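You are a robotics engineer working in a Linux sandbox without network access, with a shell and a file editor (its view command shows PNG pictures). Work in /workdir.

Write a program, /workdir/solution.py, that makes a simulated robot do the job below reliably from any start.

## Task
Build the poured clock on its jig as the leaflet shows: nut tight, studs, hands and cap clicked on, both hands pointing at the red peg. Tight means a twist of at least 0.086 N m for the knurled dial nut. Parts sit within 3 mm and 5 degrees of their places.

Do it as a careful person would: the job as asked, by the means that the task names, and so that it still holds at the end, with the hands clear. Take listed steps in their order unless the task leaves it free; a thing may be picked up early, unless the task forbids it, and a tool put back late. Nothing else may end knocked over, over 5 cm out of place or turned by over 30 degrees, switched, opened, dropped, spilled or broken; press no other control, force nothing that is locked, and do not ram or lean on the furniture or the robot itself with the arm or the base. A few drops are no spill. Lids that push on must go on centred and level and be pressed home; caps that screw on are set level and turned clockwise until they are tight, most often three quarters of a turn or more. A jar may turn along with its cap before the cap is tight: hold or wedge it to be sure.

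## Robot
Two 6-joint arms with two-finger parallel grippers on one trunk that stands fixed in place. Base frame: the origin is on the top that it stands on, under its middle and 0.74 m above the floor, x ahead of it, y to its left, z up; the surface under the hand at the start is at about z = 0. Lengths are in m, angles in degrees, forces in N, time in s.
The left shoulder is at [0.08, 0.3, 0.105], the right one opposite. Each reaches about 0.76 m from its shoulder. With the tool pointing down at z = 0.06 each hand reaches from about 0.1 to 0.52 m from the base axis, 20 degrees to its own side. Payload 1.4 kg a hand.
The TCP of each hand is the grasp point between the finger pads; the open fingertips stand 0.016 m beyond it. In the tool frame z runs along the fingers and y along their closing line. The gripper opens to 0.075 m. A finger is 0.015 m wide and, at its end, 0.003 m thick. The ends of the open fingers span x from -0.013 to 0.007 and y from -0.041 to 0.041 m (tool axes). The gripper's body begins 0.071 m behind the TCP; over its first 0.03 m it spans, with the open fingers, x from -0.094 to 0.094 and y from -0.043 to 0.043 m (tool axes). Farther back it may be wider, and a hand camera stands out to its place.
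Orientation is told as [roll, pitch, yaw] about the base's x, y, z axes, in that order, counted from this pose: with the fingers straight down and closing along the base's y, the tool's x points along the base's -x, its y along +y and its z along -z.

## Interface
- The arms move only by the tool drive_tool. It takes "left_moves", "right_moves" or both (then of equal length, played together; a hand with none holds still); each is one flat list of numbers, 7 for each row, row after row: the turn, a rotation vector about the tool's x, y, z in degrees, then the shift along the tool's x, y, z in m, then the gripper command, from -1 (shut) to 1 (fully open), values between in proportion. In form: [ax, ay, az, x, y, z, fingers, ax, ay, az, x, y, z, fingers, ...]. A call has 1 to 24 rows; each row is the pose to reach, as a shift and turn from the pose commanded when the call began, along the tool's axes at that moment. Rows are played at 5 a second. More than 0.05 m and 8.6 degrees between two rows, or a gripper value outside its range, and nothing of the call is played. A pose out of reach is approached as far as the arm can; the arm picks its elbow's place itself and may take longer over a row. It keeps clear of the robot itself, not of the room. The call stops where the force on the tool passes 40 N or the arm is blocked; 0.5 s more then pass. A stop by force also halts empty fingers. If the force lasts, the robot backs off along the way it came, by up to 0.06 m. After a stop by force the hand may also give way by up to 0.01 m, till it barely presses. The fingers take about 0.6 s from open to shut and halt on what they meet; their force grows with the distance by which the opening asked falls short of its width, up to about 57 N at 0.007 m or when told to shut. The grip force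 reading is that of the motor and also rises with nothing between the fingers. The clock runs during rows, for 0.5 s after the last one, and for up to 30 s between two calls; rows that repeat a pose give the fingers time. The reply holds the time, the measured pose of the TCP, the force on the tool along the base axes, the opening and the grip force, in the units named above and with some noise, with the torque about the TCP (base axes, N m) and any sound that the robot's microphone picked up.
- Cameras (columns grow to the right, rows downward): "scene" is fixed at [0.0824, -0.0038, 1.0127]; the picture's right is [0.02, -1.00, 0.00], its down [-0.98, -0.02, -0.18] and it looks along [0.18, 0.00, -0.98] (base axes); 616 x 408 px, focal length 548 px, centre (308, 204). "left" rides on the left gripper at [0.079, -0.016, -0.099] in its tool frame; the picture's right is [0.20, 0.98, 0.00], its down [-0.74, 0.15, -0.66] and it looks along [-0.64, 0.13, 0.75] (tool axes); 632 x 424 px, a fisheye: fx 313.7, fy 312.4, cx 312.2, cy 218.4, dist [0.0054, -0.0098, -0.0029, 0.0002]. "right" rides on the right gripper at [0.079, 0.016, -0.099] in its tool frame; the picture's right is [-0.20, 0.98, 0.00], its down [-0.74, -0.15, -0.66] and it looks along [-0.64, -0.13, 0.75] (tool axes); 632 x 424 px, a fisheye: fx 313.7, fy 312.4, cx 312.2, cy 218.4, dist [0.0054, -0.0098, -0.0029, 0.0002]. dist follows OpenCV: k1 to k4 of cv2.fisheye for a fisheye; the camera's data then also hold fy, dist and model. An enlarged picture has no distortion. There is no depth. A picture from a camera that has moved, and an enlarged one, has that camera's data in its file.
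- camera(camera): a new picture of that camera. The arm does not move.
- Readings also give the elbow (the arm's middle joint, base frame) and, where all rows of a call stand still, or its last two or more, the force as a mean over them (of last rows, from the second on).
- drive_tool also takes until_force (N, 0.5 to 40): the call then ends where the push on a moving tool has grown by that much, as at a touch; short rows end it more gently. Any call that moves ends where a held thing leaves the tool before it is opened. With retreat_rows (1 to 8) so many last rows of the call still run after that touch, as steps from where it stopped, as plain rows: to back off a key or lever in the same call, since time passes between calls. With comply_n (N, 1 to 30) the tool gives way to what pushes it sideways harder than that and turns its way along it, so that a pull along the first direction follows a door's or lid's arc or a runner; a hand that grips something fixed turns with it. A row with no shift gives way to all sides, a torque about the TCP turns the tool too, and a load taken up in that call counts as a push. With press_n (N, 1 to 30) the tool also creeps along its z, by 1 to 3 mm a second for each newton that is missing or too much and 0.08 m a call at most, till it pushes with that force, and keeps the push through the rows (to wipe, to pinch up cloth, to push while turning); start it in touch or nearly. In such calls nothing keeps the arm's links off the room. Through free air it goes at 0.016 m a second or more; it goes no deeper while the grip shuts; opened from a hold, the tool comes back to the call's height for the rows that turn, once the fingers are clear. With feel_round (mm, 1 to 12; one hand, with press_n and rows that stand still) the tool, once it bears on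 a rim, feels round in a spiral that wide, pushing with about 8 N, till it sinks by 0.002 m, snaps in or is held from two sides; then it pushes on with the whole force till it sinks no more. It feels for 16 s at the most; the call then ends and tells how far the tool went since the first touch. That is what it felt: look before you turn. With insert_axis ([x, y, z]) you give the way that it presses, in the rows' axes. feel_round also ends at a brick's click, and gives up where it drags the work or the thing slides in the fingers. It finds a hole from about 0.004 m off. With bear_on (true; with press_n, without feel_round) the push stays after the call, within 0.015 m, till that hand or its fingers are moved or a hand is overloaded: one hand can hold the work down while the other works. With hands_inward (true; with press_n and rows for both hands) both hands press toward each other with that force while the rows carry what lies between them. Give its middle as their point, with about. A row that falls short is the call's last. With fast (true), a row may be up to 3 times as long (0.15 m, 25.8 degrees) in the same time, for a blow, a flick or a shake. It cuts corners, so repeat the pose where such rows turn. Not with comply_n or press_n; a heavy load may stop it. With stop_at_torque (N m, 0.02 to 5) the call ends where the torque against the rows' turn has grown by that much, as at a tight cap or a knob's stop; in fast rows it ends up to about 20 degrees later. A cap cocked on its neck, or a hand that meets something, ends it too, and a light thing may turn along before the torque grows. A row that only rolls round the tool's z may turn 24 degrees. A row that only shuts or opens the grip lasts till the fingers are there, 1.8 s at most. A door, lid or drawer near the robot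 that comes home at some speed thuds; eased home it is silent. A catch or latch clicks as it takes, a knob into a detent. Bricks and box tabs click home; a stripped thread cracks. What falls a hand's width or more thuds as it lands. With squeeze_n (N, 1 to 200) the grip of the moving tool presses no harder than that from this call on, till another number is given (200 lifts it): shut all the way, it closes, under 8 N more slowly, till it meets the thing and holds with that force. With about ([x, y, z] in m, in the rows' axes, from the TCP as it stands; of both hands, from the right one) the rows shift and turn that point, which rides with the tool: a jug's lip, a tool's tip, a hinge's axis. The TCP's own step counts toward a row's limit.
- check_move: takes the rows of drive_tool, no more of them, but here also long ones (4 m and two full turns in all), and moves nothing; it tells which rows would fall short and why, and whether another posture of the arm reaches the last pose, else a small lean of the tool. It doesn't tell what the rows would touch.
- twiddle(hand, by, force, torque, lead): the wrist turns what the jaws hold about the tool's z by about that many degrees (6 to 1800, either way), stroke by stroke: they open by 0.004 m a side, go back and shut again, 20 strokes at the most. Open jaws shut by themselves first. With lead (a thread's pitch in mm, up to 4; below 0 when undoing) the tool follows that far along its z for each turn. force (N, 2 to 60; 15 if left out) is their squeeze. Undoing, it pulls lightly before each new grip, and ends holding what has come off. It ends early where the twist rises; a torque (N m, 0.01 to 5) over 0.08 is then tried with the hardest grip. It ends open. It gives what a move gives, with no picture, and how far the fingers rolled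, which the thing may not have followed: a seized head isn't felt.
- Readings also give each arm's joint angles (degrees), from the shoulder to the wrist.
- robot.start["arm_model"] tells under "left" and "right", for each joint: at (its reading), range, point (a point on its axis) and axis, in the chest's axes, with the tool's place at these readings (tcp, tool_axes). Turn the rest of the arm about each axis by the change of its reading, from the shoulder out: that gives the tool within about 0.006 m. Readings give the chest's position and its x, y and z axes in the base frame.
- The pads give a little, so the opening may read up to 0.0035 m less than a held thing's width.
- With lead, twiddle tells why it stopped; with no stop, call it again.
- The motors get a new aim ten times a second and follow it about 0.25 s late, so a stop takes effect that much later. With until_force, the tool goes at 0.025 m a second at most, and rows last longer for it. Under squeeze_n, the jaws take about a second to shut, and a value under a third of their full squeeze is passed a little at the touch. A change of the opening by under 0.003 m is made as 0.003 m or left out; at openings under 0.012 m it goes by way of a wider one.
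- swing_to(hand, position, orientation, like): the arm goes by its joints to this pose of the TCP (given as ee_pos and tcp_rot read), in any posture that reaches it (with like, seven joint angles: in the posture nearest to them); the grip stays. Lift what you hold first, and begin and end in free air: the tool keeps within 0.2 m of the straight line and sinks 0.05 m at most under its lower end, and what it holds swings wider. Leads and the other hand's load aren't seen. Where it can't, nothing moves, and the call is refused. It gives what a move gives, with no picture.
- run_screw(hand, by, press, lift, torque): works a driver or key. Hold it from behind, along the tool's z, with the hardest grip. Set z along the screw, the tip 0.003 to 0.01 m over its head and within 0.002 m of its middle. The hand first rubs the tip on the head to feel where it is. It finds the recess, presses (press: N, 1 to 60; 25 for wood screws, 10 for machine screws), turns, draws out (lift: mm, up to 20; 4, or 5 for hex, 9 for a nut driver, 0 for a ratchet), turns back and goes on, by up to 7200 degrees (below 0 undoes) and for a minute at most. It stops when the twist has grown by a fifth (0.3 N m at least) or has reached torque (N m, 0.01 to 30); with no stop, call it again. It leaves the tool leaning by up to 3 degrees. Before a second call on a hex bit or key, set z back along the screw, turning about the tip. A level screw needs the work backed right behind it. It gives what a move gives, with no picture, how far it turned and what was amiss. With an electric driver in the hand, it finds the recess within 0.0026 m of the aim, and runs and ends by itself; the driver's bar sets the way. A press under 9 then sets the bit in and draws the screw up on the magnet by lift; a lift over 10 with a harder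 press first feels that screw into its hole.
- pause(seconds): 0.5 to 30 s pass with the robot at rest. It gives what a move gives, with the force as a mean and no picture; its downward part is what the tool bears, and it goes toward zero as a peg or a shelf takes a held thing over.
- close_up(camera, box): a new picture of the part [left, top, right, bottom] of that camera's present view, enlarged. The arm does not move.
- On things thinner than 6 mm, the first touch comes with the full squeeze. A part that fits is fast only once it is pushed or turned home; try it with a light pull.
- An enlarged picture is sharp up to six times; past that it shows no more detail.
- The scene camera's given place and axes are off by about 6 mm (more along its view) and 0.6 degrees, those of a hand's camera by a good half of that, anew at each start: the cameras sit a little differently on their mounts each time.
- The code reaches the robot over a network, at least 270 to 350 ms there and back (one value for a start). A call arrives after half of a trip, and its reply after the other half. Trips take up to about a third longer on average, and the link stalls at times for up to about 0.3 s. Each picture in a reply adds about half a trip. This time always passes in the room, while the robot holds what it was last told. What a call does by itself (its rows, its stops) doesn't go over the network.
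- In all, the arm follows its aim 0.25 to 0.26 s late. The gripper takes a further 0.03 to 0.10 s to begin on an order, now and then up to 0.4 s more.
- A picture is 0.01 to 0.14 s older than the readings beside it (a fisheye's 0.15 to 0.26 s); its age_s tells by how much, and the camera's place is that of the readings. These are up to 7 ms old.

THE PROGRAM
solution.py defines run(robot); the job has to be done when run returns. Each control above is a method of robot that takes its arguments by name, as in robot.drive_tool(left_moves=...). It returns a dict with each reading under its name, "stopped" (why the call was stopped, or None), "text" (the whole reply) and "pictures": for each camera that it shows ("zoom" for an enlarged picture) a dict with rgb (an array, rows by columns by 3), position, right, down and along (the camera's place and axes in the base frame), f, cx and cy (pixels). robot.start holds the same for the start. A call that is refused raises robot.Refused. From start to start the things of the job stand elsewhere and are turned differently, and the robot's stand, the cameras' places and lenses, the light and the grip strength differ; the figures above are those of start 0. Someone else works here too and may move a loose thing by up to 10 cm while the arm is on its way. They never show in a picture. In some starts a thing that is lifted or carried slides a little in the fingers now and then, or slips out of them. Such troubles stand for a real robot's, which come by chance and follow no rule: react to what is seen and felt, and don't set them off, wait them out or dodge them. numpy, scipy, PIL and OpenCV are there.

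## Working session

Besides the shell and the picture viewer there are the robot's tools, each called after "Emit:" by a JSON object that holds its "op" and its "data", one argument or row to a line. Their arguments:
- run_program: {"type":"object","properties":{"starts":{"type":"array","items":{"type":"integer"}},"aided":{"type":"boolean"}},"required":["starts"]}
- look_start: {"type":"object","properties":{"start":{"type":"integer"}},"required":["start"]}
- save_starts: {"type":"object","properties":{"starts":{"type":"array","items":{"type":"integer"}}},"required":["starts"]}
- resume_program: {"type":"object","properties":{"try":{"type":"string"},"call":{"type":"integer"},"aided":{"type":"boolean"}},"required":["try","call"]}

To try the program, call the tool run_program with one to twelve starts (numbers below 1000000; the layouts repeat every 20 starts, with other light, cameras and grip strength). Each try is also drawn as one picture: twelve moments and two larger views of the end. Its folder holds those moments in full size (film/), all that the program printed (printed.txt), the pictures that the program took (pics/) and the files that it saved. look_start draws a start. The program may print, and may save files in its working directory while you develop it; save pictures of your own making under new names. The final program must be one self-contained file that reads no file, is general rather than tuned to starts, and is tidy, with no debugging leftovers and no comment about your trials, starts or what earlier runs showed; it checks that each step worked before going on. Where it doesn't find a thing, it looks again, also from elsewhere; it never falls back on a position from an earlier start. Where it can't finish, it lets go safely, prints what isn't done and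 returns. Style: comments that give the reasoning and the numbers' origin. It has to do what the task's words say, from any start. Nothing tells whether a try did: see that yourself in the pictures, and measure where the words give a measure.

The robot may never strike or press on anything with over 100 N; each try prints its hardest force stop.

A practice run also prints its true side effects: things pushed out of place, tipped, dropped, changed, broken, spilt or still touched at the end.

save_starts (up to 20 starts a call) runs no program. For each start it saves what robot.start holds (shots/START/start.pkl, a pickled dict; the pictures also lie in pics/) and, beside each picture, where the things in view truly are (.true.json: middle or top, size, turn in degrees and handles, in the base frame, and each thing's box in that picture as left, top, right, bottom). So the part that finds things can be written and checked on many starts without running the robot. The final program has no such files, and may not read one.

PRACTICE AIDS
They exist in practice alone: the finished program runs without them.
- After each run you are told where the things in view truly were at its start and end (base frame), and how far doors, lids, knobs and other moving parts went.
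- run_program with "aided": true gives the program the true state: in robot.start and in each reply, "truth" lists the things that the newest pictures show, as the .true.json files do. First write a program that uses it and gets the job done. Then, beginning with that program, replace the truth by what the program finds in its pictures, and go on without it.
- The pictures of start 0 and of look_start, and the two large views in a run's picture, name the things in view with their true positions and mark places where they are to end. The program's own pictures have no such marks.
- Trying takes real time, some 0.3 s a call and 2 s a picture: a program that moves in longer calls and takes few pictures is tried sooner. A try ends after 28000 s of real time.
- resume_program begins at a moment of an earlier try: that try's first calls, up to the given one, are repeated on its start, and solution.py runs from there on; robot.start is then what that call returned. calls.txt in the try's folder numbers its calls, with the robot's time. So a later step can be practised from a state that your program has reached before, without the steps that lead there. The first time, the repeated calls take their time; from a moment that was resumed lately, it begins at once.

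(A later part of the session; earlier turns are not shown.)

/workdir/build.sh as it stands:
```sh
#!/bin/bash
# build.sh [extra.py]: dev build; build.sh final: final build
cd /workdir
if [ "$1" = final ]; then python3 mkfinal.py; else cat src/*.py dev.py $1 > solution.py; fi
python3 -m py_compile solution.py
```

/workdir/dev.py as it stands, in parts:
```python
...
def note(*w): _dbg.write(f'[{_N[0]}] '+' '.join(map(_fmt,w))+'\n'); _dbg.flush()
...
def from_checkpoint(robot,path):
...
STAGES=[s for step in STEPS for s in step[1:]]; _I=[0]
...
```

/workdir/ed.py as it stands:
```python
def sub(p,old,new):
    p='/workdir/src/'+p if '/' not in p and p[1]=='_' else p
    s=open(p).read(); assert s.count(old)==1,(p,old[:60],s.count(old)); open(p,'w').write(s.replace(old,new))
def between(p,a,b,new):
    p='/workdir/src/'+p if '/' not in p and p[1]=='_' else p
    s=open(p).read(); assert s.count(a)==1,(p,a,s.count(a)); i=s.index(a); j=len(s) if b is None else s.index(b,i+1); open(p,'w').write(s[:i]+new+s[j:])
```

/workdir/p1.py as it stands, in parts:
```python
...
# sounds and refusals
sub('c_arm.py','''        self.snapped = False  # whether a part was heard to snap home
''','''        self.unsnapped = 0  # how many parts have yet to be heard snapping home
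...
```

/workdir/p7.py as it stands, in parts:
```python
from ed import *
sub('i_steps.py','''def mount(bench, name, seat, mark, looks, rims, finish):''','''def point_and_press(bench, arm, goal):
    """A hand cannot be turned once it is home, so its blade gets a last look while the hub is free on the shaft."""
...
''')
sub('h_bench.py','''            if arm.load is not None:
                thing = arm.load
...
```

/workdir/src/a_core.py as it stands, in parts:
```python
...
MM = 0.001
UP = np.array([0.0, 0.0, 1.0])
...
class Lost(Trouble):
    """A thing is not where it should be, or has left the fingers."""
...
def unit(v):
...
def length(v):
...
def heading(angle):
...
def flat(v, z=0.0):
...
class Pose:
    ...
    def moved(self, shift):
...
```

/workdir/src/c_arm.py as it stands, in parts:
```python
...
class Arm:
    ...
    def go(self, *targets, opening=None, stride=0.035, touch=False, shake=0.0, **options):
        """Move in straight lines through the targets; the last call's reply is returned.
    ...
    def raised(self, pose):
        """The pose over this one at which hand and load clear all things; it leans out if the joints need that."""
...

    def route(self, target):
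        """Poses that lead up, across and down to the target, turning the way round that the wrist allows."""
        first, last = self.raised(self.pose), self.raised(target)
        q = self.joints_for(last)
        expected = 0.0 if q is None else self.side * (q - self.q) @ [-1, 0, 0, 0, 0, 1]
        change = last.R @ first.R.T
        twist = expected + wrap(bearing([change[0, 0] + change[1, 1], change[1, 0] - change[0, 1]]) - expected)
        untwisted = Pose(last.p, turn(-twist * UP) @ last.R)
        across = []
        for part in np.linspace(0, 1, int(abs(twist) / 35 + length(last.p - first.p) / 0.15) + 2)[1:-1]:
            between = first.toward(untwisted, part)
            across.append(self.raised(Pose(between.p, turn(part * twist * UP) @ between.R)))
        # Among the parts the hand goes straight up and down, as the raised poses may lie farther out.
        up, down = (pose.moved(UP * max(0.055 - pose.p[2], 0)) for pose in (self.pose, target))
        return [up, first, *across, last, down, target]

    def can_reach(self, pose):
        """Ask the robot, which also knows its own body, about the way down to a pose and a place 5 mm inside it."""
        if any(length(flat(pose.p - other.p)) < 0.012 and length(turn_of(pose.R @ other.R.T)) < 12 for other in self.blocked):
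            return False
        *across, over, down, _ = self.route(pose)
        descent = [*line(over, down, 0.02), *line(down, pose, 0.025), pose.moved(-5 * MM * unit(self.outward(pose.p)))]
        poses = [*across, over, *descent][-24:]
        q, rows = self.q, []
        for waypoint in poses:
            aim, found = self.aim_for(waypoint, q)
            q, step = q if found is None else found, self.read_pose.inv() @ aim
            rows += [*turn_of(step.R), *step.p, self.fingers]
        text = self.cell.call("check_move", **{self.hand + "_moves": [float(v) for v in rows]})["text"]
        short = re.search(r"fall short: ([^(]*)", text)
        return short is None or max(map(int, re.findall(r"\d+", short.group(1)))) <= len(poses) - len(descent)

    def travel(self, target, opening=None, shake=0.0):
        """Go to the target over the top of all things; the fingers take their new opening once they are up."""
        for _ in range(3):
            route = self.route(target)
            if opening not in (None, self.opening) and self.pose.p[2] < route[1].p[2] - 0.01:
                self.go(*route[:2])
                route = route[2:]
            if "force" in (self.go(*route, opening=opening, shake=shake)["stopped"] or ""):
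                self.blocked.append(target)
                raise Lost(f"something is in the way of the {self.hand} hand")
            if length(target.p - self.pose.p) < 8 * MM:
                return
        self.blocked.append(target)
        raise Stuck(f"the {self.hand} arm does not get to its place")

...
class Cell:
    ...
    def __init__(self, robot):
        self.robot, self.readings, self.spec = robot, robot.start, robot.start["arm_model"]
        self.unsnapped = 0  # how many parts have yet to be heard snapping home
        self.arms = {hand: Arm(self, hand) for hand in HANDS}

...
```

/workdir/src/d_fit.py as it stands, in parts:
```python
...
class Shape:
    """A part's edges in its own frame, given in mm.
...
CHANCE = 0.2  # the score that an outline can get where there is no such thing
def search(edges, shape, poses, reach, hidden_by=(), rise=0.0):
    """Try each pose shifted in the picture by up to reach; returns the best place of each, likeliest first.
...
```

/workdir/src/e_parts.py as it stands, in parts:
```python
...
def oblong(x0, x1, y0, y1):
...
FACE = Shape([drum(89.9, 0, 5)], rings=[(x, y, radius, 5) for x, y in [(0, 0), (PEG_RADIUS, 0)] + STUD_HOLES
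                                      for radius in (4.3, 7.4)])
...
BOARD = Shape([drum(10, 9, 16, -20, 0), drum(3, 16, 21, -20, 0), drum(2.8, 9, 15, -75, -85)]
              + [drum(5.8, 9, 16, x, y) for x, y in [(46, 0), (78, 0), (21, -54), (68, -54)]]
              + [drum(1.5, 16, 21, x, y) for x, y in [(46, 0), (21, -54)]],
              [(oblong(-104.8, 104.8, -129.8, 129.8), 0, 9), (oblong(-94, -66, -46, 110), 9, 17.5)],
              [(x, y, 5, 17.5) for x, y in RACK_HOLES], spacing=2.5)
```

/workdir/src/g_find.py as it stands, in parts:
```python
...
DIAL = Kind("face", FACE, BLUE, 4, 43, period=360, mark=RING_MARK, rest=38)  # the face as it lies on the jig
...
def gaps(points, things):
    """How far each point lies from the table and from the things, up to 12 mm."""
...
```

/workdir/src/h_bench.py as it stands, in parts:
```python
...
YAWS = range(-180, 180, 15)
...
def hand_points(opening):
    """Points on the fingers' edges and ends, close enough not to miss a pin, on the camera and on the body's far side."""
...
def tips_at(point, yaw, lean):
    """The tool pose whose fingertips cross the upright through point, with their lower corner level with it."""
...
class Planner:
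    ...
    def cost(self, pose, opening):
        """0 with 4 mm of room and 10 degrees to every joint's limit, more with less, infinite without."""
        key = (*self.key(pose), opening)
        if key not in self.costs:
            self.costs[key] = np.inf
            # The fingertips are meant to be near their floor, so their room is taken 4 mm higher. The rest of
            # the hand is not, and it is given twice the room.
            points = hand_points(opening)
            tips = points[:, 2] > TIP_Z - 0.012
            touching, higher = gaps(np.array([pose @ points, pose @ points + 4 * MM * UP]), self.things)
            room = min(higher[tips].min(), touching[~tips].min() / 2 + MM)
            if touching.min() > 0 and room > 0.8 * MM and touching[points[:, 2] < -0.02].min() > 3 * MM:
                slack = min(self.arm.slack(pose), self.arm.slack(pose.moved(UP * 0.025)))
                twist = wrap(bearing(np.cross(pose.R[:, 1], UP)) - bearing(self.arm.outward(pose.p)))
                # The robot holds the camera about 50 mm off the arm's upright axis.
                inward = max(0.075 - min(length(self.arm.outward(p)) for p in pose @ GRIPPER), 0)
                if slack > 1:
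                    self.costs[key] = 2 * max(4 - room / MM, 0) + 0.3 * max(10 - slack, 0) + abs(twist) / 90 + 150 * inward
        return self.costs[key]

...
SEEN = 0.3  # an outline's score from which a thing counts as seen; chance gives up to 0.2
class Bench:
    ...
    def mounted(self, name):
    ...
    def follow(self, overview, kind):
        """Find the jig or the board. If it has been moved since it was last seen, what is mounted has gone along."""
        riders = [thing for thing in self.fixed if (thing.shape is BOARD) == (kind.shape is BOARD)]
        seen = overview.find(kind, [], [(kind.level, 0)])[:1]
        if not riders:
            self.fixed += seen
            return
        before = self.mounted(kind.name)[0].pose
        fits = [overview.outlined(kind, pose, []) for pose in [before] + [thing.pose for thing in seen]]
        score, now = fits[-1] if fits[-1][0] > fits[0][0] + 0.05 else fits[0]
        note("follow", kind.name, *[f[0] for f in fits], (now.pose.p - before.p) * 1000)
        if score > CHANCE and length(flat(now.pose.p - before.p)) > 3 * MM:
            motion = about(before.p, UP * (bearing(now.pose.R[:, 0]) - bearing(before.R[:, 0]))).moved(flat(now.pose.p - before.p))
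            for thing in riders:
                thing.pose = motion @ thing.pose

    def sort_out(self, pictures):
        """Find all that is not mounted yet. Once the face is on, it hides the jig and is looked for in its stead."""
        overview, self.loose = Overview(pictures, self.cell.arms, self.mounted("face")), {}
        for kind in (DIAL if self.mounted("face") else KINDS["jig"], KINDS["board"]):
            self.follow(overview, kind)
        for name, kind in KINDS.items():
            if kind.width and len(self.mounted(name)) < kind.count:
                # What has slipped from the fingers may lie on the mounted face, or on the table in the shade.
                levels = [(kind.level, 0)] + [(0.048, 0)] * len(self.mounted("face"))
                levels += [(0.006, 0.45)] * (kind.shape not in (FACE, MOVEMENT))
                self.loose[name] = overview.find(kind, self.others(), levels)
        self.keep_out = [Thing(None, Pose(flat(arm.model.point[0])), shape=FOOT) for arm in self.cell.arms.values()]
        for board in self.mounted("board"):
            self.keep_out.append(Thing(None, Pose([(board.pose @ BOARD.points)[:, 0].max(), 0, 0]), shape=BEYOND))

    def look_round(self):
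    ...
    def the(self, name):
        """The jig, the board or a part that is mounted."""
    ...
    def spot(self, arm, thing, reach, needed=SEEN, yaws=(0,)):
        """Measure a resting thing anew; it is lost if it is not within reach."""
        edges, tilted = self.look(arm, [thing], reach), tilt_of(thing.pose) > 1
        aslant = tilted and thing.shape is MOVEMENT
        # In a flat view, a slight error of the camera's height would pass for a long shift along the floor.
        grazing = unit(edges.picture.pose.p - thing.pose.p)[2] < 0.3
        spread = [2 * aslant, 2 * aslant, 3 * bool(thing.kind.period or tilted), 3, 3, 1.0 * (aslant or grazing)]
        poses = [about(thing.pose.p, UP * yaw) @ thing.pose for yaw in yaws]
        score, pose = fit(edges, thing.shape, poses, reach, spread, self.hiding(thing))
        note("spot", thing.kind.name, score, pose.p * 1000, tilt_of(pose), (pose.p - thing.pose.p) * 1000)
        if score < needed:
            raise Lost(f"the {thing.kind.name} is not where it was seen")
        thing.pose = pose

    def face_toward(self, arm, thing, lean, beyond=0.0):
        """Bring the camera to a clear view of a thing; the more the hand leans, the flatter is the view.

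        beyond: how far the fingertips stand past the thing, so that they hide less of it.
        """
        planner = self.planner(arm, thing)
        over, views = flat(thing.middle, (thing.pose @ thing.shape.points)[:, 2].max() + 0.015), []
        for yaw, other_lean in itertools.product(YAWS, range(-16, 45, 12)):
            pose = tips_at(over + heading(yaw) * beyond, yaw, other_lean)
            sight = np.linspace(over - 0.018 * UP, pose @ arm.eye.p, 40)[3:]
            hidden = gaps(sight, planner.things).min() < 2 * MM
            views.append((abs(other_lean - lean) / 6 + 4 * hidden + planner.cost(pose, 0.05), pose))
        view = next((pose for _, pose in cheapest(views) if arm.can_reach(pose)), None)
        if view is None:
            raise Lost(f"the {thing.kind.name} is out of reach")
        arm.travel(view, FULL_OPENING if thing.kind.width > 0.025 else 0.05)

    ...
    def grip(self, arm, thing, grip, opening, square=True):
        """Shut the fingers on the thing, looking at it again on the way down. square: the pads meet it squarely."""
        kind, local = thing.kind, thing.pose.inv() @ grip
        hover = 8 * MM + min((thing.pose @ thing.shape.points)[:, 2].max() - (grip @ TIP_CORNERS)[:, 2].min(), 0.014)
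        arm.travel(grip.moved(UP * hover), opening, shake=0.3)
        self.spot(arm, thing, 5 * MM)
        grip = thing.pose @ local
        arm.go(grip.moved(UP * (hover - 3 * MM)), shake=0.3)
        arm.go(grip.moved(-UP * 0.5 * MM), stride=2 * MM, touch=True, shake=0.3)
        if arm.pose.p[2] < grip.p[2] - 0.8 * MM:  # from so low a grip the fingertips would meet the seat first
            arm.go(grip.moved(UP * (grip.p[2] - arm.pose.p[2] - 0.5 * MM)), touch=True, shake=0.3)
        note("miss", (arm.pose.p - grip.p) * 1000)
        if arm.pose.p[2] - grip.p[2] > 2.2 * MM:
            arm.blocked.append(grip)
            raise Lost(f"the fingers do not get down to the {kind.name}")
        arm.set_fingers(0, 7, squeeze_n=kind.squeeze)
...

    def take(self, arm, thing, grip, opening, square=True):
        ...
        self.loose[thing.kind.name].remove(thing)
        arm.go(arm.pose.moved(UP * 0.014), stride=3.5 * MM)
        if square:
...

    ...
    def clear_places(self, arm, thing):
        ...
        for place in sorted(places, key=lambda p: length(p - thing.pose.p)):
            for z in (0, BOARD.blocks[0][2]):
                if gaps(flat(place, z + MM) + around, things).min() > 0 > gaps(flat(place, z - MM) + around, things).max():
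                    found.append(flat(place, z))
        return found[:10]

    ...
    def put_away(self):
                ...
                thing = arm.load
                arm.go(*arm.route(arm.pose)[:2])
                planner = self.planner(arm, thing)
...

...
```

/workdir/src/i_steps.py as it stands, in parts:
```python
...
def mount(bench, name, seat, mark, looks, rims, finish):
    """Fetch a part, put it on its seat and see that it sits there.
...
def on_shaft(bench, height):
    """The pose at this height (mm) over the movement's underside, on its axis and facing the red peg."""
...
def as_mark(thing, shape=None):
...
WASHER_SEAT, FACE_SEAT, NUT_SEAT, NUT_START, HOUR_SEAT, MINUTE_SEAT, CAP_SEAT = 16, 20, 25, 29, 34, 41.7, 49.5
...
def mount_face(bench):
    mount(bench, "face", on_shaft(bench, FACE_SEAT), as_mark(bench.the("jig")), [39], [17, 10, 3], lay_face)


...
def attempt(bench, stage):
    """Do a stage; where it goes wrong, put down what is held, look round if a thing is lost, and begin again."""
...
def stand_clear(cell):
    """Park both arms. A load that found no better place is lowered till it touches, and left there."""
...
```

```bash
cd /workdir && cat >> src/e_parts.py <<'E'
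# Kept clear: the plate that each arm stands on, and the leaflet and the clothes past the board's far edge.
FOOT = Shape(blocks=[(oblong(-42, 42, -108, 108), 0, 35)], spacing=50)
BEYOND = Shape(blocks=[(oblong(25, 900, -900, 900), 0, 75)], spacing=500)
E
cat > x.py <<'E'
def run(robot):
    r={0.0:0}; import os
    for name in ('039_start33','039_start27'):
        b=from_checkpoint(robot,f'/workdir/runs/{name}/ck12.pkl')
        if abs(_CLK[name]-robot.start['clock'])<3: break
    b.doubtful=[]; _I[0]=12; b.look_round()
    for s in STAGES[12:14]: attempt(b,s)
    stand_clear(b.cell); note('ALL DONE')
E
for r in 33 27; do n=$(grep "CHECKPOINT 12" runs/039_start$r/dbg.txt | awk '{print $4}'); echo $n; grep -E "^ *$n " runs/039_start$r/calls.txt; done
```

```text
567
567 1486.9 s close_up
797
797 1707.5 s close_up
```

```bash
cd /workdir && cat >> dev.py <<'E'
def multi(robot,cases,look=False):
    """cases: (run, first, last); the one whose checkpoint time matches the clock is resumed"""
    for name,first,last in cases:
        d=f'/workdir/runs/{name}'; n=int(_re.search(rf'CHECKPOINT {first} (\d+)',open(d+'/dbg.txt').read())[1])
        t=[float(l.split()[1]) for l in open(d+'/calls.txt') if l.split()[0]==str(n)][0]
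        if abs(t-robot.start['clock'])<2: break
    b=from_checkpoint(robot,f'{d}/ck{first}.pkl'); _I[0]=first
    b.__dict__.setdefault('doubtful',[])
    if look: b.look_round()
    for s in STAGES[first:last]: attempt(b,s)
    stand_clear(b.cell); note('ALL DONE')
E
echo "def run(robot): multi(robot,[('039_start33',12,14),('039_start27',12,14)],True)" > x.py && ./build.sh x.py
```

```text
(no output)
```

Emit:
{"op": "resume_program", "data": {
  "try": "039_start33",
  "call": 567
}}

```text
start 33: the program crashed; ended at 4427 s after 1013 calls; force stops 1, the hardest at 41 N; side effects: none; picture: runs/040_start33/film.png
truly, at the start (base frame, m): clock jig middle [0.334, 0.001, 0.023], turned -96.0 degrees; clock movement middle [0.314, -0.172, 0.036], turned 166.0 degrees; rubber washer middle [0.306, -0.249, 0.018], turned -85.0 degrees; poured clock face middle [0.312, 0.281, 0.034], turned -53.0 degrees; knurled dial nut middle [0.274, -0.365, 0.013], turned -132.0 degrees; hour stud middle [0.278, -0.159, 0.016], turned 175.0 degrees; hour stud middle [0.241, -0.202, 0.02], turned -85.0 degrees; hour stud middle [0.27, -0.25, 0.016], turned 153.0 degrees; hour stud middle [0.229, -0.302, 0.016], turned -150.0 degrees; short hour hand middle [0.39, -0.242, 0.02], turned -85.0 degrees; long minute hand middle [0.381, -0.298, 0.02], turned -85.0 degrees; centre cap middle [0.331, -0.356, 0.014], turned 7.0 degrees; clock face board middle [0.312, 0.281, 0.016], turned -53.0 degrees; clock parts board middle [0.326, -0.248, 0.011], turned -85.0 degrees; purple t-shirt middle [0.568, 0.397, 0.035], its own corners (two of the hem, then the upper outer ends) [[0.649, 0.392, 0.002], [0.573, 0.374, 0.001], [0.552, 0.495, 0.001], [0.629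, 0.324, 0.003]], the middle of its top edge [0.476, 0.45, 0.002], 17% lying open; pair of blue shorts middle [0.583, -0.434, 0.034], its own corners (two of the hem, then the upper outer ends) [[0.629, -0.444, 0.001], [0.62, -0.315, 0.001], [0.516, -0.316, 0.006], [0.49, -0.464, 0.002]], the middle of its top edge [0.563, -0.358, 0.001], 18% lying open
truly, at the end (base frame, m): clock jig middle [0.334, 0.001, 0.023], turned -96.0 degrees; clock movement middle [0.252, -0.262, 0.044], turned -165.0 degrees; rubber washer middle [0.252, -0.262, 0.035], turned -137.0 degrees; poured clock face middle [0.252, -0.262, 0.039], turned -166.0 degrees; knurled dial nut middle [0.252, -0.262, 0.046], turned -174.0 degrees; hour stud middle [0.238, -0.204, 0.046], turned 38.0 degrees; hour stud middle [0.338, -0.091, 0.007], turned -143.0 degrees; hour stud middle [0.267, -0.32, 0.045], turned 102.0 degrees; hour stud middle [0.311, -0.247, 0.045], turned 139.0 degrees; short hour hand middle [0.39, -0.242, 0.02], turned -85.0 degrees; long minute hand middle [0.381, -0.298, 0.02], turned -85.0 degrees; centre cap middle [0.331, -0.356, 0.014], turned 7.0 degrees; clock parts board middle [0.326, -0.248, 0.011], turned -85.0 degrees; clock face board middle [0.312, 0.281, 0.016], turned -53.0 degrees; clock leaflet middle [0.593, 0.044, 0.133], turned -95.0 degrees; purple t-shirt middle [0.568, 0.397, 0.035], its own corners (two of the hem, then the upper outer ends) [[0.649, 0.392, 0.002], [0.573, 0.374, 0.001], [0.552, 0.495, 0.001], [0.629, 0.324, 0.003]], the middle of its top edge [0.476, 0.45, 0.002], 17% lying open
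Traceback (most recent call last):
  File "solution.py", line 2226, in run
    def run(robot): multi(robot,[('039_start33',12,14),('039_start27',12,14)],True)
                    ~~~~~^^^^^^^^^^^^^^^^^^^^^^^^^^^^^^^^^^^^^^^^^^^^^^^^^^^^^^^^^^
  File "solution.py", line 2224, in multi
    for s in STAGES[first:last]: attempt(b,s)
                                 ~~~~~~~^^^^^
  File "solution.py", line 2202, in attempt
    try: _att0(bench,stage)
         ~~~~~^^^^^^^^^^^^^
  File "solution.py", line 2112, in attempt
    raise trouble
  File "solution.py", line 2108, in attempt
    return stage(bench)
  File "solution.py", line 2021, in mount_stud
    mount(bench, "stud", seat, Thing(face.kind, seat, shape=HOLE), [7.5], [1], press)
    ~~~~~^^^^^^^^^^^^^^^^^^^^^^^^^^^^^^^^^^^^^^^^^^^^^^^^^^^^^^^^^^^^^^^^^^^^^^^^^^^^
  File "solution.py", line 1892, in mount
    arm, seat = bench.fetch(name, [seat @ Pose(R=turn(UP * yaw)) for yaw in range(0, 360, KINDS[name].period or 15)])
                ~~~~~~~~~~~^^^^^^^^^^^^^^^^^^^^^^^^^^^^^^^^^^^^^^^^^^^^^^^^^^^^^^^^^^^^^^^^^^^^^^^^^^^^^^^^^^^^^^^^^^
  File "solution.py", line 1771, in fetch
    self.take(arm, thing, *plan[:2], square)
    ~~~~~~~~~^^^^^^^^^^^^^^^^^^^^^^^^^^^^^^^
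  File "solution.py", line 1657, in take
    self.grip(arm, thing, grip, opening, square)
    ~~~~~~~~~^^^^^^^^^^^^^^^^^^^^^^^^^^^^^^^^^^^
  File "solution.py", line 1634, in grip
    self.spot(arm, thing, 5 * MM)
    ~~~~~~~~~^^^^^^^^^^^^^^^^^^^^
  File "solution.py", line 1532, in spot
    raise Lost(f"the {thing.kind.name} is not where it was seen")
<run_path>.Lost: the stud is not where it was seen
```

Emit:
{"op": "resume_program", "data": {
  "try": "039_start27",
  "call": 797
}}

```text
start 27: the program ran to its end; ended at 2125 s after 156 calls; force stops 1, the hardest at 40 N; side effects: none; picture: runs/041_start27/film.png
truly, at the start (base frame, m): clock jig middle [0.273, -0.054, 0.023], turned -108.0 degrees; clock movement middle [0.338, -0.199, 0.036], turned 5.0 degrees; rubber washer middle [0.307, -0.303, 0.018], turned -90.0 degrees; poured clock face middle [0.331, 0.251, 0.034], turned -105.0 degrees; knurled dial nut middle [0.252, -0.388, 0.013], turned -90.0 degrees; hour stud middle [0.247, -0.208, 0.02], turned -90.0 degrees; hour stud middle [0.162, -0.245, 0.007], turned 161.0 degrees; hour stud middle [0.247, -0.292, 0.02], turned -90.0 degrees; hour stud middle [0.15, -0.321, 0.007], turned 89.0 degrees; short hour hand middle [0.391, -0.303, 0.02], turned -90.0 degrees; long minute hand middle [0.377, -0.358, 0.02], turned -90.0 degrees; centre cap middle [0.29, -0.418, 0.014], turned 76.0 degrees; clock parts board middle [0.327, -0.303, 0.011], turned -90.0 degrees; clock face board middle [0.331, 0.251, 0.016], turned -105.0 degrees; purple t-shirt middle [0.568, 0.347, 0.035], its own corners (two of the hem, then the upper outer ends) [[0.649, 0.342, 0.002], [0.573, 0.324, 0.001], [0.552, 0.445, 0.001],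 [0.629, 0.274, 0.003]], the middle of its top edge [0.476, 0.4, 0.002], 17% lying open; pair of blue shorts middle [0.583, -0.484, 0.034], its own corners (two of the hem, then the upper outer ends) [[0.629, -0.494, 0.001], [0.62, -0.365, 0.001], [0.516, -0.366, 0.006], [0.49, -0.514, 0.002]], the middle of its top edge [0.563, -0.408, 0.001], 18% lying open
truly, at the end (base frame, m): clock jig middle [0.273, -0.054, 0.023], turned -109.0 degrees; clock movement middle [0.273, -0.053, 0.045], turned 71.0 degrees; poured clock face middle [0.273, -0.053, 0.04], turned -108.0 degrees; knurled dial nut middle [0.273, -0.053, 0.047], turned -40.0 degrees; hour stud middle [0.292, 0.004, 0.046], turned -75.0 degrees; hour stud middle [0.216, -0.034, 0.046], turned 153.0 degrees; hour stud middle [0.33, -0.072, 0.046], turned -30.0 degrees; hour stud middle [0.255, -0.11, 0.046], turned 32.0 degrees; short hour hand middle [0.391, -0.303, 0.02], turned -90.0 degrees; long minute hand middle [0.377, -0.358, 0.02], turned -90.0 degrees; centre cap middle [0.29, -0.418, 0.014], turned 76.0 degrees; clock parts board middle [0.327, -0.303, 0.011], turned -90.0 degrees; clock face board middle [0.331, 0.251, 0.016], turned -105.0 degrees; purple t-shirt middle [0.568, 0.347, 0.035], its own corners (two of the hem, then the upper outer ends) [[0.649, 0.342, 0.002], [0.573, 0.324, 0.001], [0.552, 0.445, 0.001], [0.629, 0.274, 0.003]], the middle of its top edge [0.476, 0.4, 0.002], 17% lying open; pair of blue shorts middle [0.583, -0.484, 0.034], its own corners (two of the hem, then the upper outer ends) [[0.629, -0.494, 0.001], [0.62, -0.365, 0.001], [0.516, -0.366, 0.006], [0.49, -0.514, 0.002]], the middle of its top edge [0.563, -0.408, 0.001], 18% lying open
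```

```bash
cd /workdir && for r in 040_start33 041_start27; do grep -E "LOST|=====|plan|set down|posture|miss|DONE|FAIL" runs/$r/dbg.txt | tr -s ' ' | cut -c1-92 | head -24; echo; done
```

```text
[636] ===== stud 12
[642] posture stud 0.00 0.00 [336.6 -92.9 4.6] 0.00 [0. 0. 0.] -0.00
[642] NOTE free posture 0.00 0.00 [337.7 -89.7 16.1] 0.00 -1.20
[649] posture stud 0.44 0.23 [322.3 -61.6 52.9] 180.00 [-2.7 -3.3 5.3] 70.84
[649] NOTE free posture 0.48 0.48 [329.2 -56.4 41. ] 177.78 119.90
[655] posture stud 0.14 0.24 [ 241.9 -292.9 16. ] 90.00 [14.1 0.1 2.4] -4.13
[655] NOTE free posture 0.18 0.41 [ 227.9 -288.6 11.7] 31.28 43.72
[661] posture stud 0.20 0.34 [ 221.8 -281.8 14.3] 48.00 [-5. -3.2 0.7] 37.83
[661] NOTE free posture 0.41 0.27 [ 235. -284.5 9.2] 123.30 47.66
[667] posture stud 0.31 0.11 [ 230.7 -376.3 14.3] 48.00 [-7.4 5.2 0.7] 5.51
[667] NOTE free posture 0.36 0.27 [ 238.3 -380.1 1.6] 29.18 32.57
[674] posture stud 0.14 0.17 [ 224.4 -223.5 13.6] 0.00 [ 2.9 -1.3 0. ] -15.10
[674] NOTE free posture 0.13 0.48 [ 225.6 -220.5 8. ] 24.65 23.27
[680] posture stud 0.16 0.17 [ 223. -208.4 13.6] 0.00 [2.3 0.6 0. ] -12.94
[680] NOTE free posture 0.16 0.43 [ 223.6 -206.6 10.4] 27.60 40.76
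[686] posture stud 0.26 0.07 [ 225.8 -250. 14.3] 48.00 [-0.4 7.7 0.7] -8.79
[686] NOTE free posture 0.39 0.23 [ 220.9 -252.5 11.4] 61.75 54.48
[761] posture stud 0.77 0.82 [339.1 -91.7 7. ] 90.00 [2.9 2.2 2.4] 299.60
[761] plan stud inf
[766] plan stud 9.38 (338,-95,19 y-75 l-24) 26.00 (285,-192,28 y-15 l-24)
[770] LOST the stud is not where it was seen
[846] posture stud 0.76 0.78 [339.4 -92.7 7. ] 90.00 [3.6 1.8 2.4] 288.91
[846] plan stud inf
[851] plan stud 9.28 (338,-96,19 y-75 l-24) 26.00 (285,-192,28 y-15 l-24)

[867] ===== stud 12
[873] posture stud 0.84 0.79 [ 199.8 -470.5 9.9] 180.00 [ 0.1 -2.5 5.3] 325.16
[884] plan stud 6.46 (190,-471,16 y0 l48) 26.00 (190,-467,19 y-90 l-32)
[889] miss [0.9 0.5 0.5]
[896] set down [-0.3 -0.3 0.3] [ 0.1 -1. 0.4]
[906] posture stud 0.96 0.78 [ 191. -468. 5.3] 48.00 [ 1.1 -5.2 -4.2] 235.20
[912] plan stud 2.24 (191,-455,20 y77 l-31) 26.00 (253,-112,62 y45 l16)
[918] miss [-1. -0.6 -0.1]
[953] ALL DONE
```

```bash
cd /workdir && grep -vE "seen|posture|bundle|per pic| z " runs/040_start33/dbg.txt | tr -s ' ' | cut -c1-100 | sed -n '5,30p'; grep -E "stopped=s|heard" runs/040_start33/calls.log | sed -e 's/drive_tool.*-> //' | cut -c1-220 | head -5
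```

```text
[755] follow face 0.67 0.67 [-1.1 0.5 -0. ]
[755] follow board 0.73 0.73 [ 0.4 -0.2 0. ]
[761] plan stud inf
[766] plan stud 9.38 (338,-95,19 y-75 l-24) 26.00 (285,-192,28 y-15 l-24)
[770] spot stud 0.00 [339.1 -91.7 7. ] 90.00 [0. 0. 0.]
[840] follow face 0.68 0.68 [-0.8 0.5 -0. ]
[840] follow board 0.73 0.73 [ 0.4 -0.4 0. ]
[846] plan stud inf
[851] plan stud 9.28 (338,-96,19 y-75 l-24) 26.00 (285,-192,28 y-15 l-24)
[855] spot stud 0.00 [339.4 -92.7 7. ] 90.00 [0. 0. 0.]
[925] follow face 0.68 0.68 [-0.8 0.7 -0. ]
[925] follow board 0.72 0.72 [0.3 0.4 0. ]
[931] plan stud inf
[936] plan stud 9.37 (338,-95,19 y-75 l-24) 26.00 (285,-192,28 y-15 l-24)
[940] spot stud 0.00 [339.1 -91.7 7. ] 90.00 [0. 0. 0.]
[1010] follow face 0.14 0.19 [-1.3 -1.2 -0. ]
[1010] follow board 0.73 0.73 [0.3 0. 0. ]
[1019] plan stud 0.08 (266,-2,67 y59 l16) 26.00 (327,-61,62 y45 l16)
[1022] spot stud 0.54 [268. 0.3 47.6] 0.00 [1.2 0.4 0. ]
[1024] miss [-0.8 -0.8 0.8]
[1025] width 12.50
[1026] spot stud 0.58 [266.7 -1.1 47.6] 0.00 [-1. -1.7 -0. ]
[1028] hold stud 0.69 [ 0.1 -0.1 0.1] [-0.6 -1.4 0. ]
[1030] hold stud 0.25 [ 0.1 -0.3 0.1] [ 0.2 -0.1 -0. ]
[1030] NOTE slid stud 0.66 [ 0. -0.1 -1.4] [ 0.1 -1. -0. ]
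[1030] line up 0.38 [332.2 -56.5 43. ] [ 5.9 4.4 -10.1] [-0.5 0.3 -0. ]
1035 p=[ 242.3 -199.3   50.8] z=[ 10.8   6.7 -55.9] F=[0.8 2.2 6.4] T=[-0.1  0.  -0. ] w=12.5 gf=49.6 t=2957.6 wall=8.7 stopped=None ['heard: pop']
1037 p=[ 241.8 -199.1   49.5] z=[ 11.1   6.8 -55.8] F=[-1.  -0.4 17.4] T=[-0.1 -0.   0. ] w=12.5 gf=50.0 t=2961.8 wall=5.3 stopped=stopped in row 10 (right hand): the force on the tool passed its limit at 41 N (the readi
```

```bash
cd /workdir && grep -n "^FACE" -A1 src/e_parts.py | cut -c1-150; cat > e1.py <<'E'
from ed import *
sub('c_arm.py','''    def route(self, target):
''','''    def aside(self, pose):
        """The shift along the fingers' plane, 30 mm at most, that takes them out from under the mounted face's rim."""
        for face in self.cell.roofs:
            points = pose @ np.vstack([hand_points(0.012), hand_points(0.04)]) - face.middle
            low, way = points[points[:, 2] < 0, :2], unit(np.cross(pose.R[:, 1], UP))
            shifts = np.outer(np.arange(0, 31, 3) * MM, way * np.sign(way @ (pose.p - face.middle)))
            clear = [np.all(np.linalg.norm(low + shift[:2], axis=1) > FACE.bounds[1, 0] + 5 * MM) for shift in shifts]
            return shifts[np.argmax(clear) if any(clear) else -1]
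        return np.zeros(3)

    def route(self, target):
''')
sub('c_arm.py','''        first, last = self.raised(self.pose), self.raised(target)
''','''        out, into = (pose.moved((shift := self.aside(pose)) + UP * length(shift) / 2) for pose in (self.pose, target))
        first, last = self.raised(out), self.raised(into)
''')
sub('c_arm.py','''for pose in (self.pose, target))
        return [up, first, *across, last, down, target]''','''for pose in (out, into))
        return [out, up, first, *across, last, down, into, target]''')
sub('c_arm.py','*across, over, down, _ = self.route(pose)','*across, over, down, _, _ = self.route(pose)')
sub('c_arm.py','''route[1].p[2] - 0.01:
                self.go(*route[:2])
                route = route[2:]''','''route[2].p[2] - 0.01:
                self.go(*route[:3])
                route = route[3:]''')
sub('c_arm.py','''        self.unsnapped = 0  #''','''        self.roofs = []  # the face once it is mounted; it overhangs the jig
        self.unsnapped = 0  #''')
sub('h_bench.py','arm.route(arm.pose)[:2]','arm.route(arm.pose)[:3]')
sub('h_bench.py','self.cell.arms, self.mounted("face")), {}','self.cell.arms, self.cell.roofs), {}')
sub('h_bench.py','''                if slack > 1:
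                    self.costs[key] = 2 * max(4 - room / MM, 0) + 0.3 * max(10 - slack, 0) + abs(twist) / 90 + 150 * inward
''','''                if slack > 1 and (covered := length(self.arm.aside(pose))) < 0.029:
                    self.costs[key] = (2 * max(4 - room / MM, 0) + 0.3 * max(10 - slack, 0) + abs(twist) / 90
                                       + 150 * (inward + covered))
''')
sub('h_bench.py','''        for yaw, other_lean in itertools.product(YAWS, range(-16, 45, 12)):
            pose = tips_at(over + heading(yaw) * beyond, yaw, other_lean)
''','''        for yaw, other_lean, lift in itertools.product(YAWS, range(-16, 45, 12), (0, 0.025)):
            pose = tips_at(over + heading(yaw) * beyond + UP * lift, yaw, other_lean)
''')
sub('h_bench.py','abs(other_lean - lean) / 6 + 4 * hidden + planner','abs(other_lean - lean) / 6 + 12 * hidden + 120 * lift + planner')
between('h_bench.py','        arm.travel(grip.moved(UP * hover), opening','        arm.go(grip.moved(-UP * 0.5','''        aside = arm.aside(grip)
        arm.travel(grip.moved(UP * hover + aside), opening, shake=0.3)
        self.spot(arm, thing, 5 * MM, needed=0 if aside.any() else SEEN)  # the face's rim may hide it from here
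        grip = thing.pose @ local
        arm.go(grip.moved(UP * (hover - 3 * MM) + aside), shake=0.3)
''')
sub('h_bench.py','arm.go(arm.pose.moved(UP * 0.014), stride=3.5 * MM)','arm.go(arm.pose.moved(UP * 0.014 + arm.aside(arm.pose)), stride=3.5 * MM)')
sub('h_bench.py','''            for z in (0, BOARD.blocks[0][2]):
                if gaps(flat(place, z + MM) + around, things).min() > 0 > gaps(flat(place, z - MM) + around, things).max():
''','''            for z in (0, BOARD.blocks[0][2]):
                under, *over = gaps(np.array([flat(place, level) + around for level in (z - MM, z + MM, DIAL.level - MM)]), things)
                if np.min(over) > 0 > under.max():
''')
sub('h_bench.py','''        if score > CHANCE and length(flat(now.pose.p - before.p)) > 3 * MM:
''','''        if score < CHANCE and kind.shape is not BOARD:
            raise Lost("the clock is not seen to sit on its jig")
        if score > CHANCE and length(flat(now.pose.p - before.p)) > 3 * MM:
''')
sub('i_steps.py','''    mount(bench, "face", on_shaft(bench, FACE_SEAT), as_mark(bench.the("jig")), [39], [17, 10, 3], lay_face)
''','''    face = mount(bench, "face", on_shaft(bench, FACE_SEAT), as_mark(bench.the("jig")), [39], [17, 10, 3], lay_face)
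    bench.cell.roofs.append(face)
''')
sub('h_bench.py','''        if score < needed:
            raise Lost(f"the {thing.kind.name} is not where it was seen")
        thing.pose = pose
''','''        if score < needed:
            raise Lost(f"the {thing.kind.name} is not where it was seen")
        if score > CHANCE:
            thing.pose = pose
''')
s=open('dev.py').read().replace("    b.__dict__.setdefault('doubtful',[])\n","    b.__dict__.setdefault('doubtful',[]); b.cell.roofs=b.mounted('face')\n"); open('dev.py','w').write(s)
E
python3 e1.py && ./build.sh x.py
```

```text
22:FACE = Shape([drum(89.9, 0, 5)], rings=[(x, y, radius, 5) for x, y in [(0, 0), (PEG_RADIUS, 0)] + STUD_HOLES
23-                                      for radius in (4.3, 7.4)])
```

Emit:
{"op": "resume_program", "data": {
  "try": "039_start33",
  "call": 567
}}

```text
start 33: the program ran to its end; ended at 1927 s after 185 calls; force stops 0; side effects: none; picture: runs/042_start33/film.png
truly, at the start (base frame, m): clock jig middle [0.334, 0.001, 0.023], turned -96.0 degrees; clock movement middle [0.314, -0.172, 0.036], turned 166.0 degrees; rubber washer middle [0.306, -0.249, 0.018], turned -85.0 degrees; poured clock face middle [0.312, 0.281, 0.034], turned -53.0 degrees; knurled dial nut middle [0.274, -0.365, 0.013], turned -132.0 degrees; hour stud middle [0.278, -0.159, 0.016], turned 175.0 degrees; hour stud middle [0.241, -0.202, 0.02], turned -85.0 degrees; hour stud middle [0.27, -0.25, 0.016], turned 153.0 degrees; hour stud middle [0.229, -0.302, 0.016], turned -150.0 degrees; short hour hand middle [0.39, -0.242, 0.02], turned -85.0 degrees; long minute hand middle [0.381, -0.298, 0.02], turned -85.0 degrees; centre cap middle [0.331, -0.356, 0.014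], turned 7.0 degrees; clock face board middle [0.312, 0.281, 0.016], turned -53.0 degrees; clock parts board middle [0.326, -0.248, 0.011], turned -85.0 degrees; purple t-shirt middle [0.568, 0.397, 0.035], its own corners (two of the hem, then the upper outer ends) [[0.649, 0.392, 0.002], [0.573, 0.374, 0.001], [0.552, 0.495, 0.001], [0.629, 0.324, 0.003]], the middle of its top edge [0.476, 0.45, 0.002], 17% lying open; pair of blue shorts middle [0.583, -0.434, 0.034], its own corners (two of the hem, then the upper outer ends) [[0.629, -0.444, 0.001], [0.62, -0.315, 0.001], [0.516, -0.316, 0.006], [0.49, -0.464, 0.002]], the middle of its top edge [0.563, -0.358, 0.001], 18% lying open
truly, at the end (base frame, m): clock jig middle [0.334, 0.001, 0.023], turned -96.0 degrees; clock movement middle [0.335, 0.001, 0.045], turned -96.0 degrees; poured clock face middle [0.334, 0.001, 0.04], turned -96.0 degrees; knurled dial nut middle [0.335, 0.001, 0.047], turned -105.0 degrees; hour stud middle [0.275, 0.008, 0.046], turned 66.0 degrees; hour stud middle [0.328, -0.059, 0.046], turned -15.0 degrees; hour stud middle [0.394, -0.005, 0.046], turned 171.0 degrees; hour stud middle [0.341, 0.061, 0.046], turned -151.0 degrees; short hour hand middle [0.39, -0.242, 0.02], turned -85.0 degrees; long minute hand middle [0.381, -0.298, 0.02], turned -85.0 degrees; centre cap middle [0.331, -0.355, 0.014], turned 7.0 degrees; clock face board middle [0.312, 0.281, 0.016], turned -53.0 degrees; clock parts board middle [0.326, -0.247, 0.011], turned -85.0 degrees; purple t-shirt middle [0.568, 0.397, 0.035], its own corners (two of the hem, then the upper outer ends) [[0.649, 0.392, 0.002], [0.573, 0.374, 0.001], [0.552, 0.495, 0.001], [0.629, 0.324, 0.003]], the middle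 of its top edge [0.476, 0.45, 0.002], 17% lying open; pair of blue shorts middle [0.583, -0.434, 0.034], its own corners (two of the hem, then the upper outer ends) [[0.629, -0.444, 0.001], [0.62, -0.315, 0.001], [0.516, -0.316, 0.006], [0.49, -0.464, 0.002]], the middle of its top edge [0.563, -0.358, 0.001], 18% lying open
```

```bash
cd /workdir && grep -E "LOST|plan|set down|\] posture|miss|DONE|FAIL|spot|width" runs/042_start33/dbg.txt | tr -s ' ' | cut -c1-92 | head -16
```

```text
[652] posture stud 0.75 0.66 [340.1 -92.3 7. ] 90.00 [4.7 2.1 2.4] 206.20
[652] plan stud inf
[657] plan stud 11.53 (339,-96,19 y-75 l-24) 26.00 (285,-192,28 y-15 l-24)
[661] spot stud 0.80 [340.4 -93.2 7. ] 90.00 [ 0.2 -0.9 0. ]
[663] miss [-0.4 -0.4 0.1]
[664] width 14.30
[668] set down [-0.7 -0.4 0.3] [-0.6 0.1 0.9]
[678] posture stud 0.78 0.71 [ 281.1 -192. 16. ] 90.00 [-0. -1.8 -1.1] 194.52
[697] plan stud 6.30 (268,-196,25 y17 l48) 26.00 (253,-290,35 y-45 l-32)
[700] spot stud 0.94 [ 281. -192.4 15.3] 90.00 [-0.1 -0.4 -0.7]
[702] miss [ 1.4 -0.1 -0.4]
[703] width 12.50
[704] spot stud 0.88 [ 280.6 -192.9 15.4] 90.00 [-0.5 -0.1 0. ]
[710] set down [-0. 0.5 0.8] [ 2.4 -1.4 0.1]
[720] posture stud 0.98 0.77 [ 249.3 -285.7 17.5] 0.00 [ 0.8 -1.5 -5.5] 195.35
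[726] plan stud 0.62 (247,-285,37 y-27 l16) 26.00 (326,-61,62 y30 l16)
```

```bash
cd /workdir && ./build.sh full.py
cat sm.py | head -20 | cut -c1-220
```

```text
import sys,glob,re,os
# sm.py [n last runs | run ids]: anomalies only
a=sys.argv[1:] or ['-1']
ds=sorted(glob.glob('/workdir/runs/*_start*'))
ds=ds[int(a[0]):] if a[0].startswith('-') else [d for d in ds if os.path.basename(d)[:3] in a]
V=os.environ.get('V')
for d in ds:
    L=open(d+'/dbg.txt').read().split('\n'); out=[]; step=''; fail=False
    for l in L:
        m=re.match(r'\[(\d+)\] (.*)',l)
        if not m:
            if fail and l.strip(): out.append('   '+l[:150])
            continue
        n,t=m.groups(); t=re.sub(r'\s+',' ',t).strip(); nums=[float(x) for x in re.findall(r'-?\d+\.\d*',t)]
        show=False
        if t.startswith('====='): step=t[6:18]; continue
        if t.startswith(('LOST','FAILED')) or V and t.startswith(('circled','set down','NOTE')): show=True; fail=t.startswith('FAILED')
        elif t.startswith('circled'): show=nums[-4]>2.1
        elif t.startswith('set down'): show=max(map(abs,nums[:3]))>2.5
        elif t.startswith('NOTE'): show=nums[0]<0.6
```

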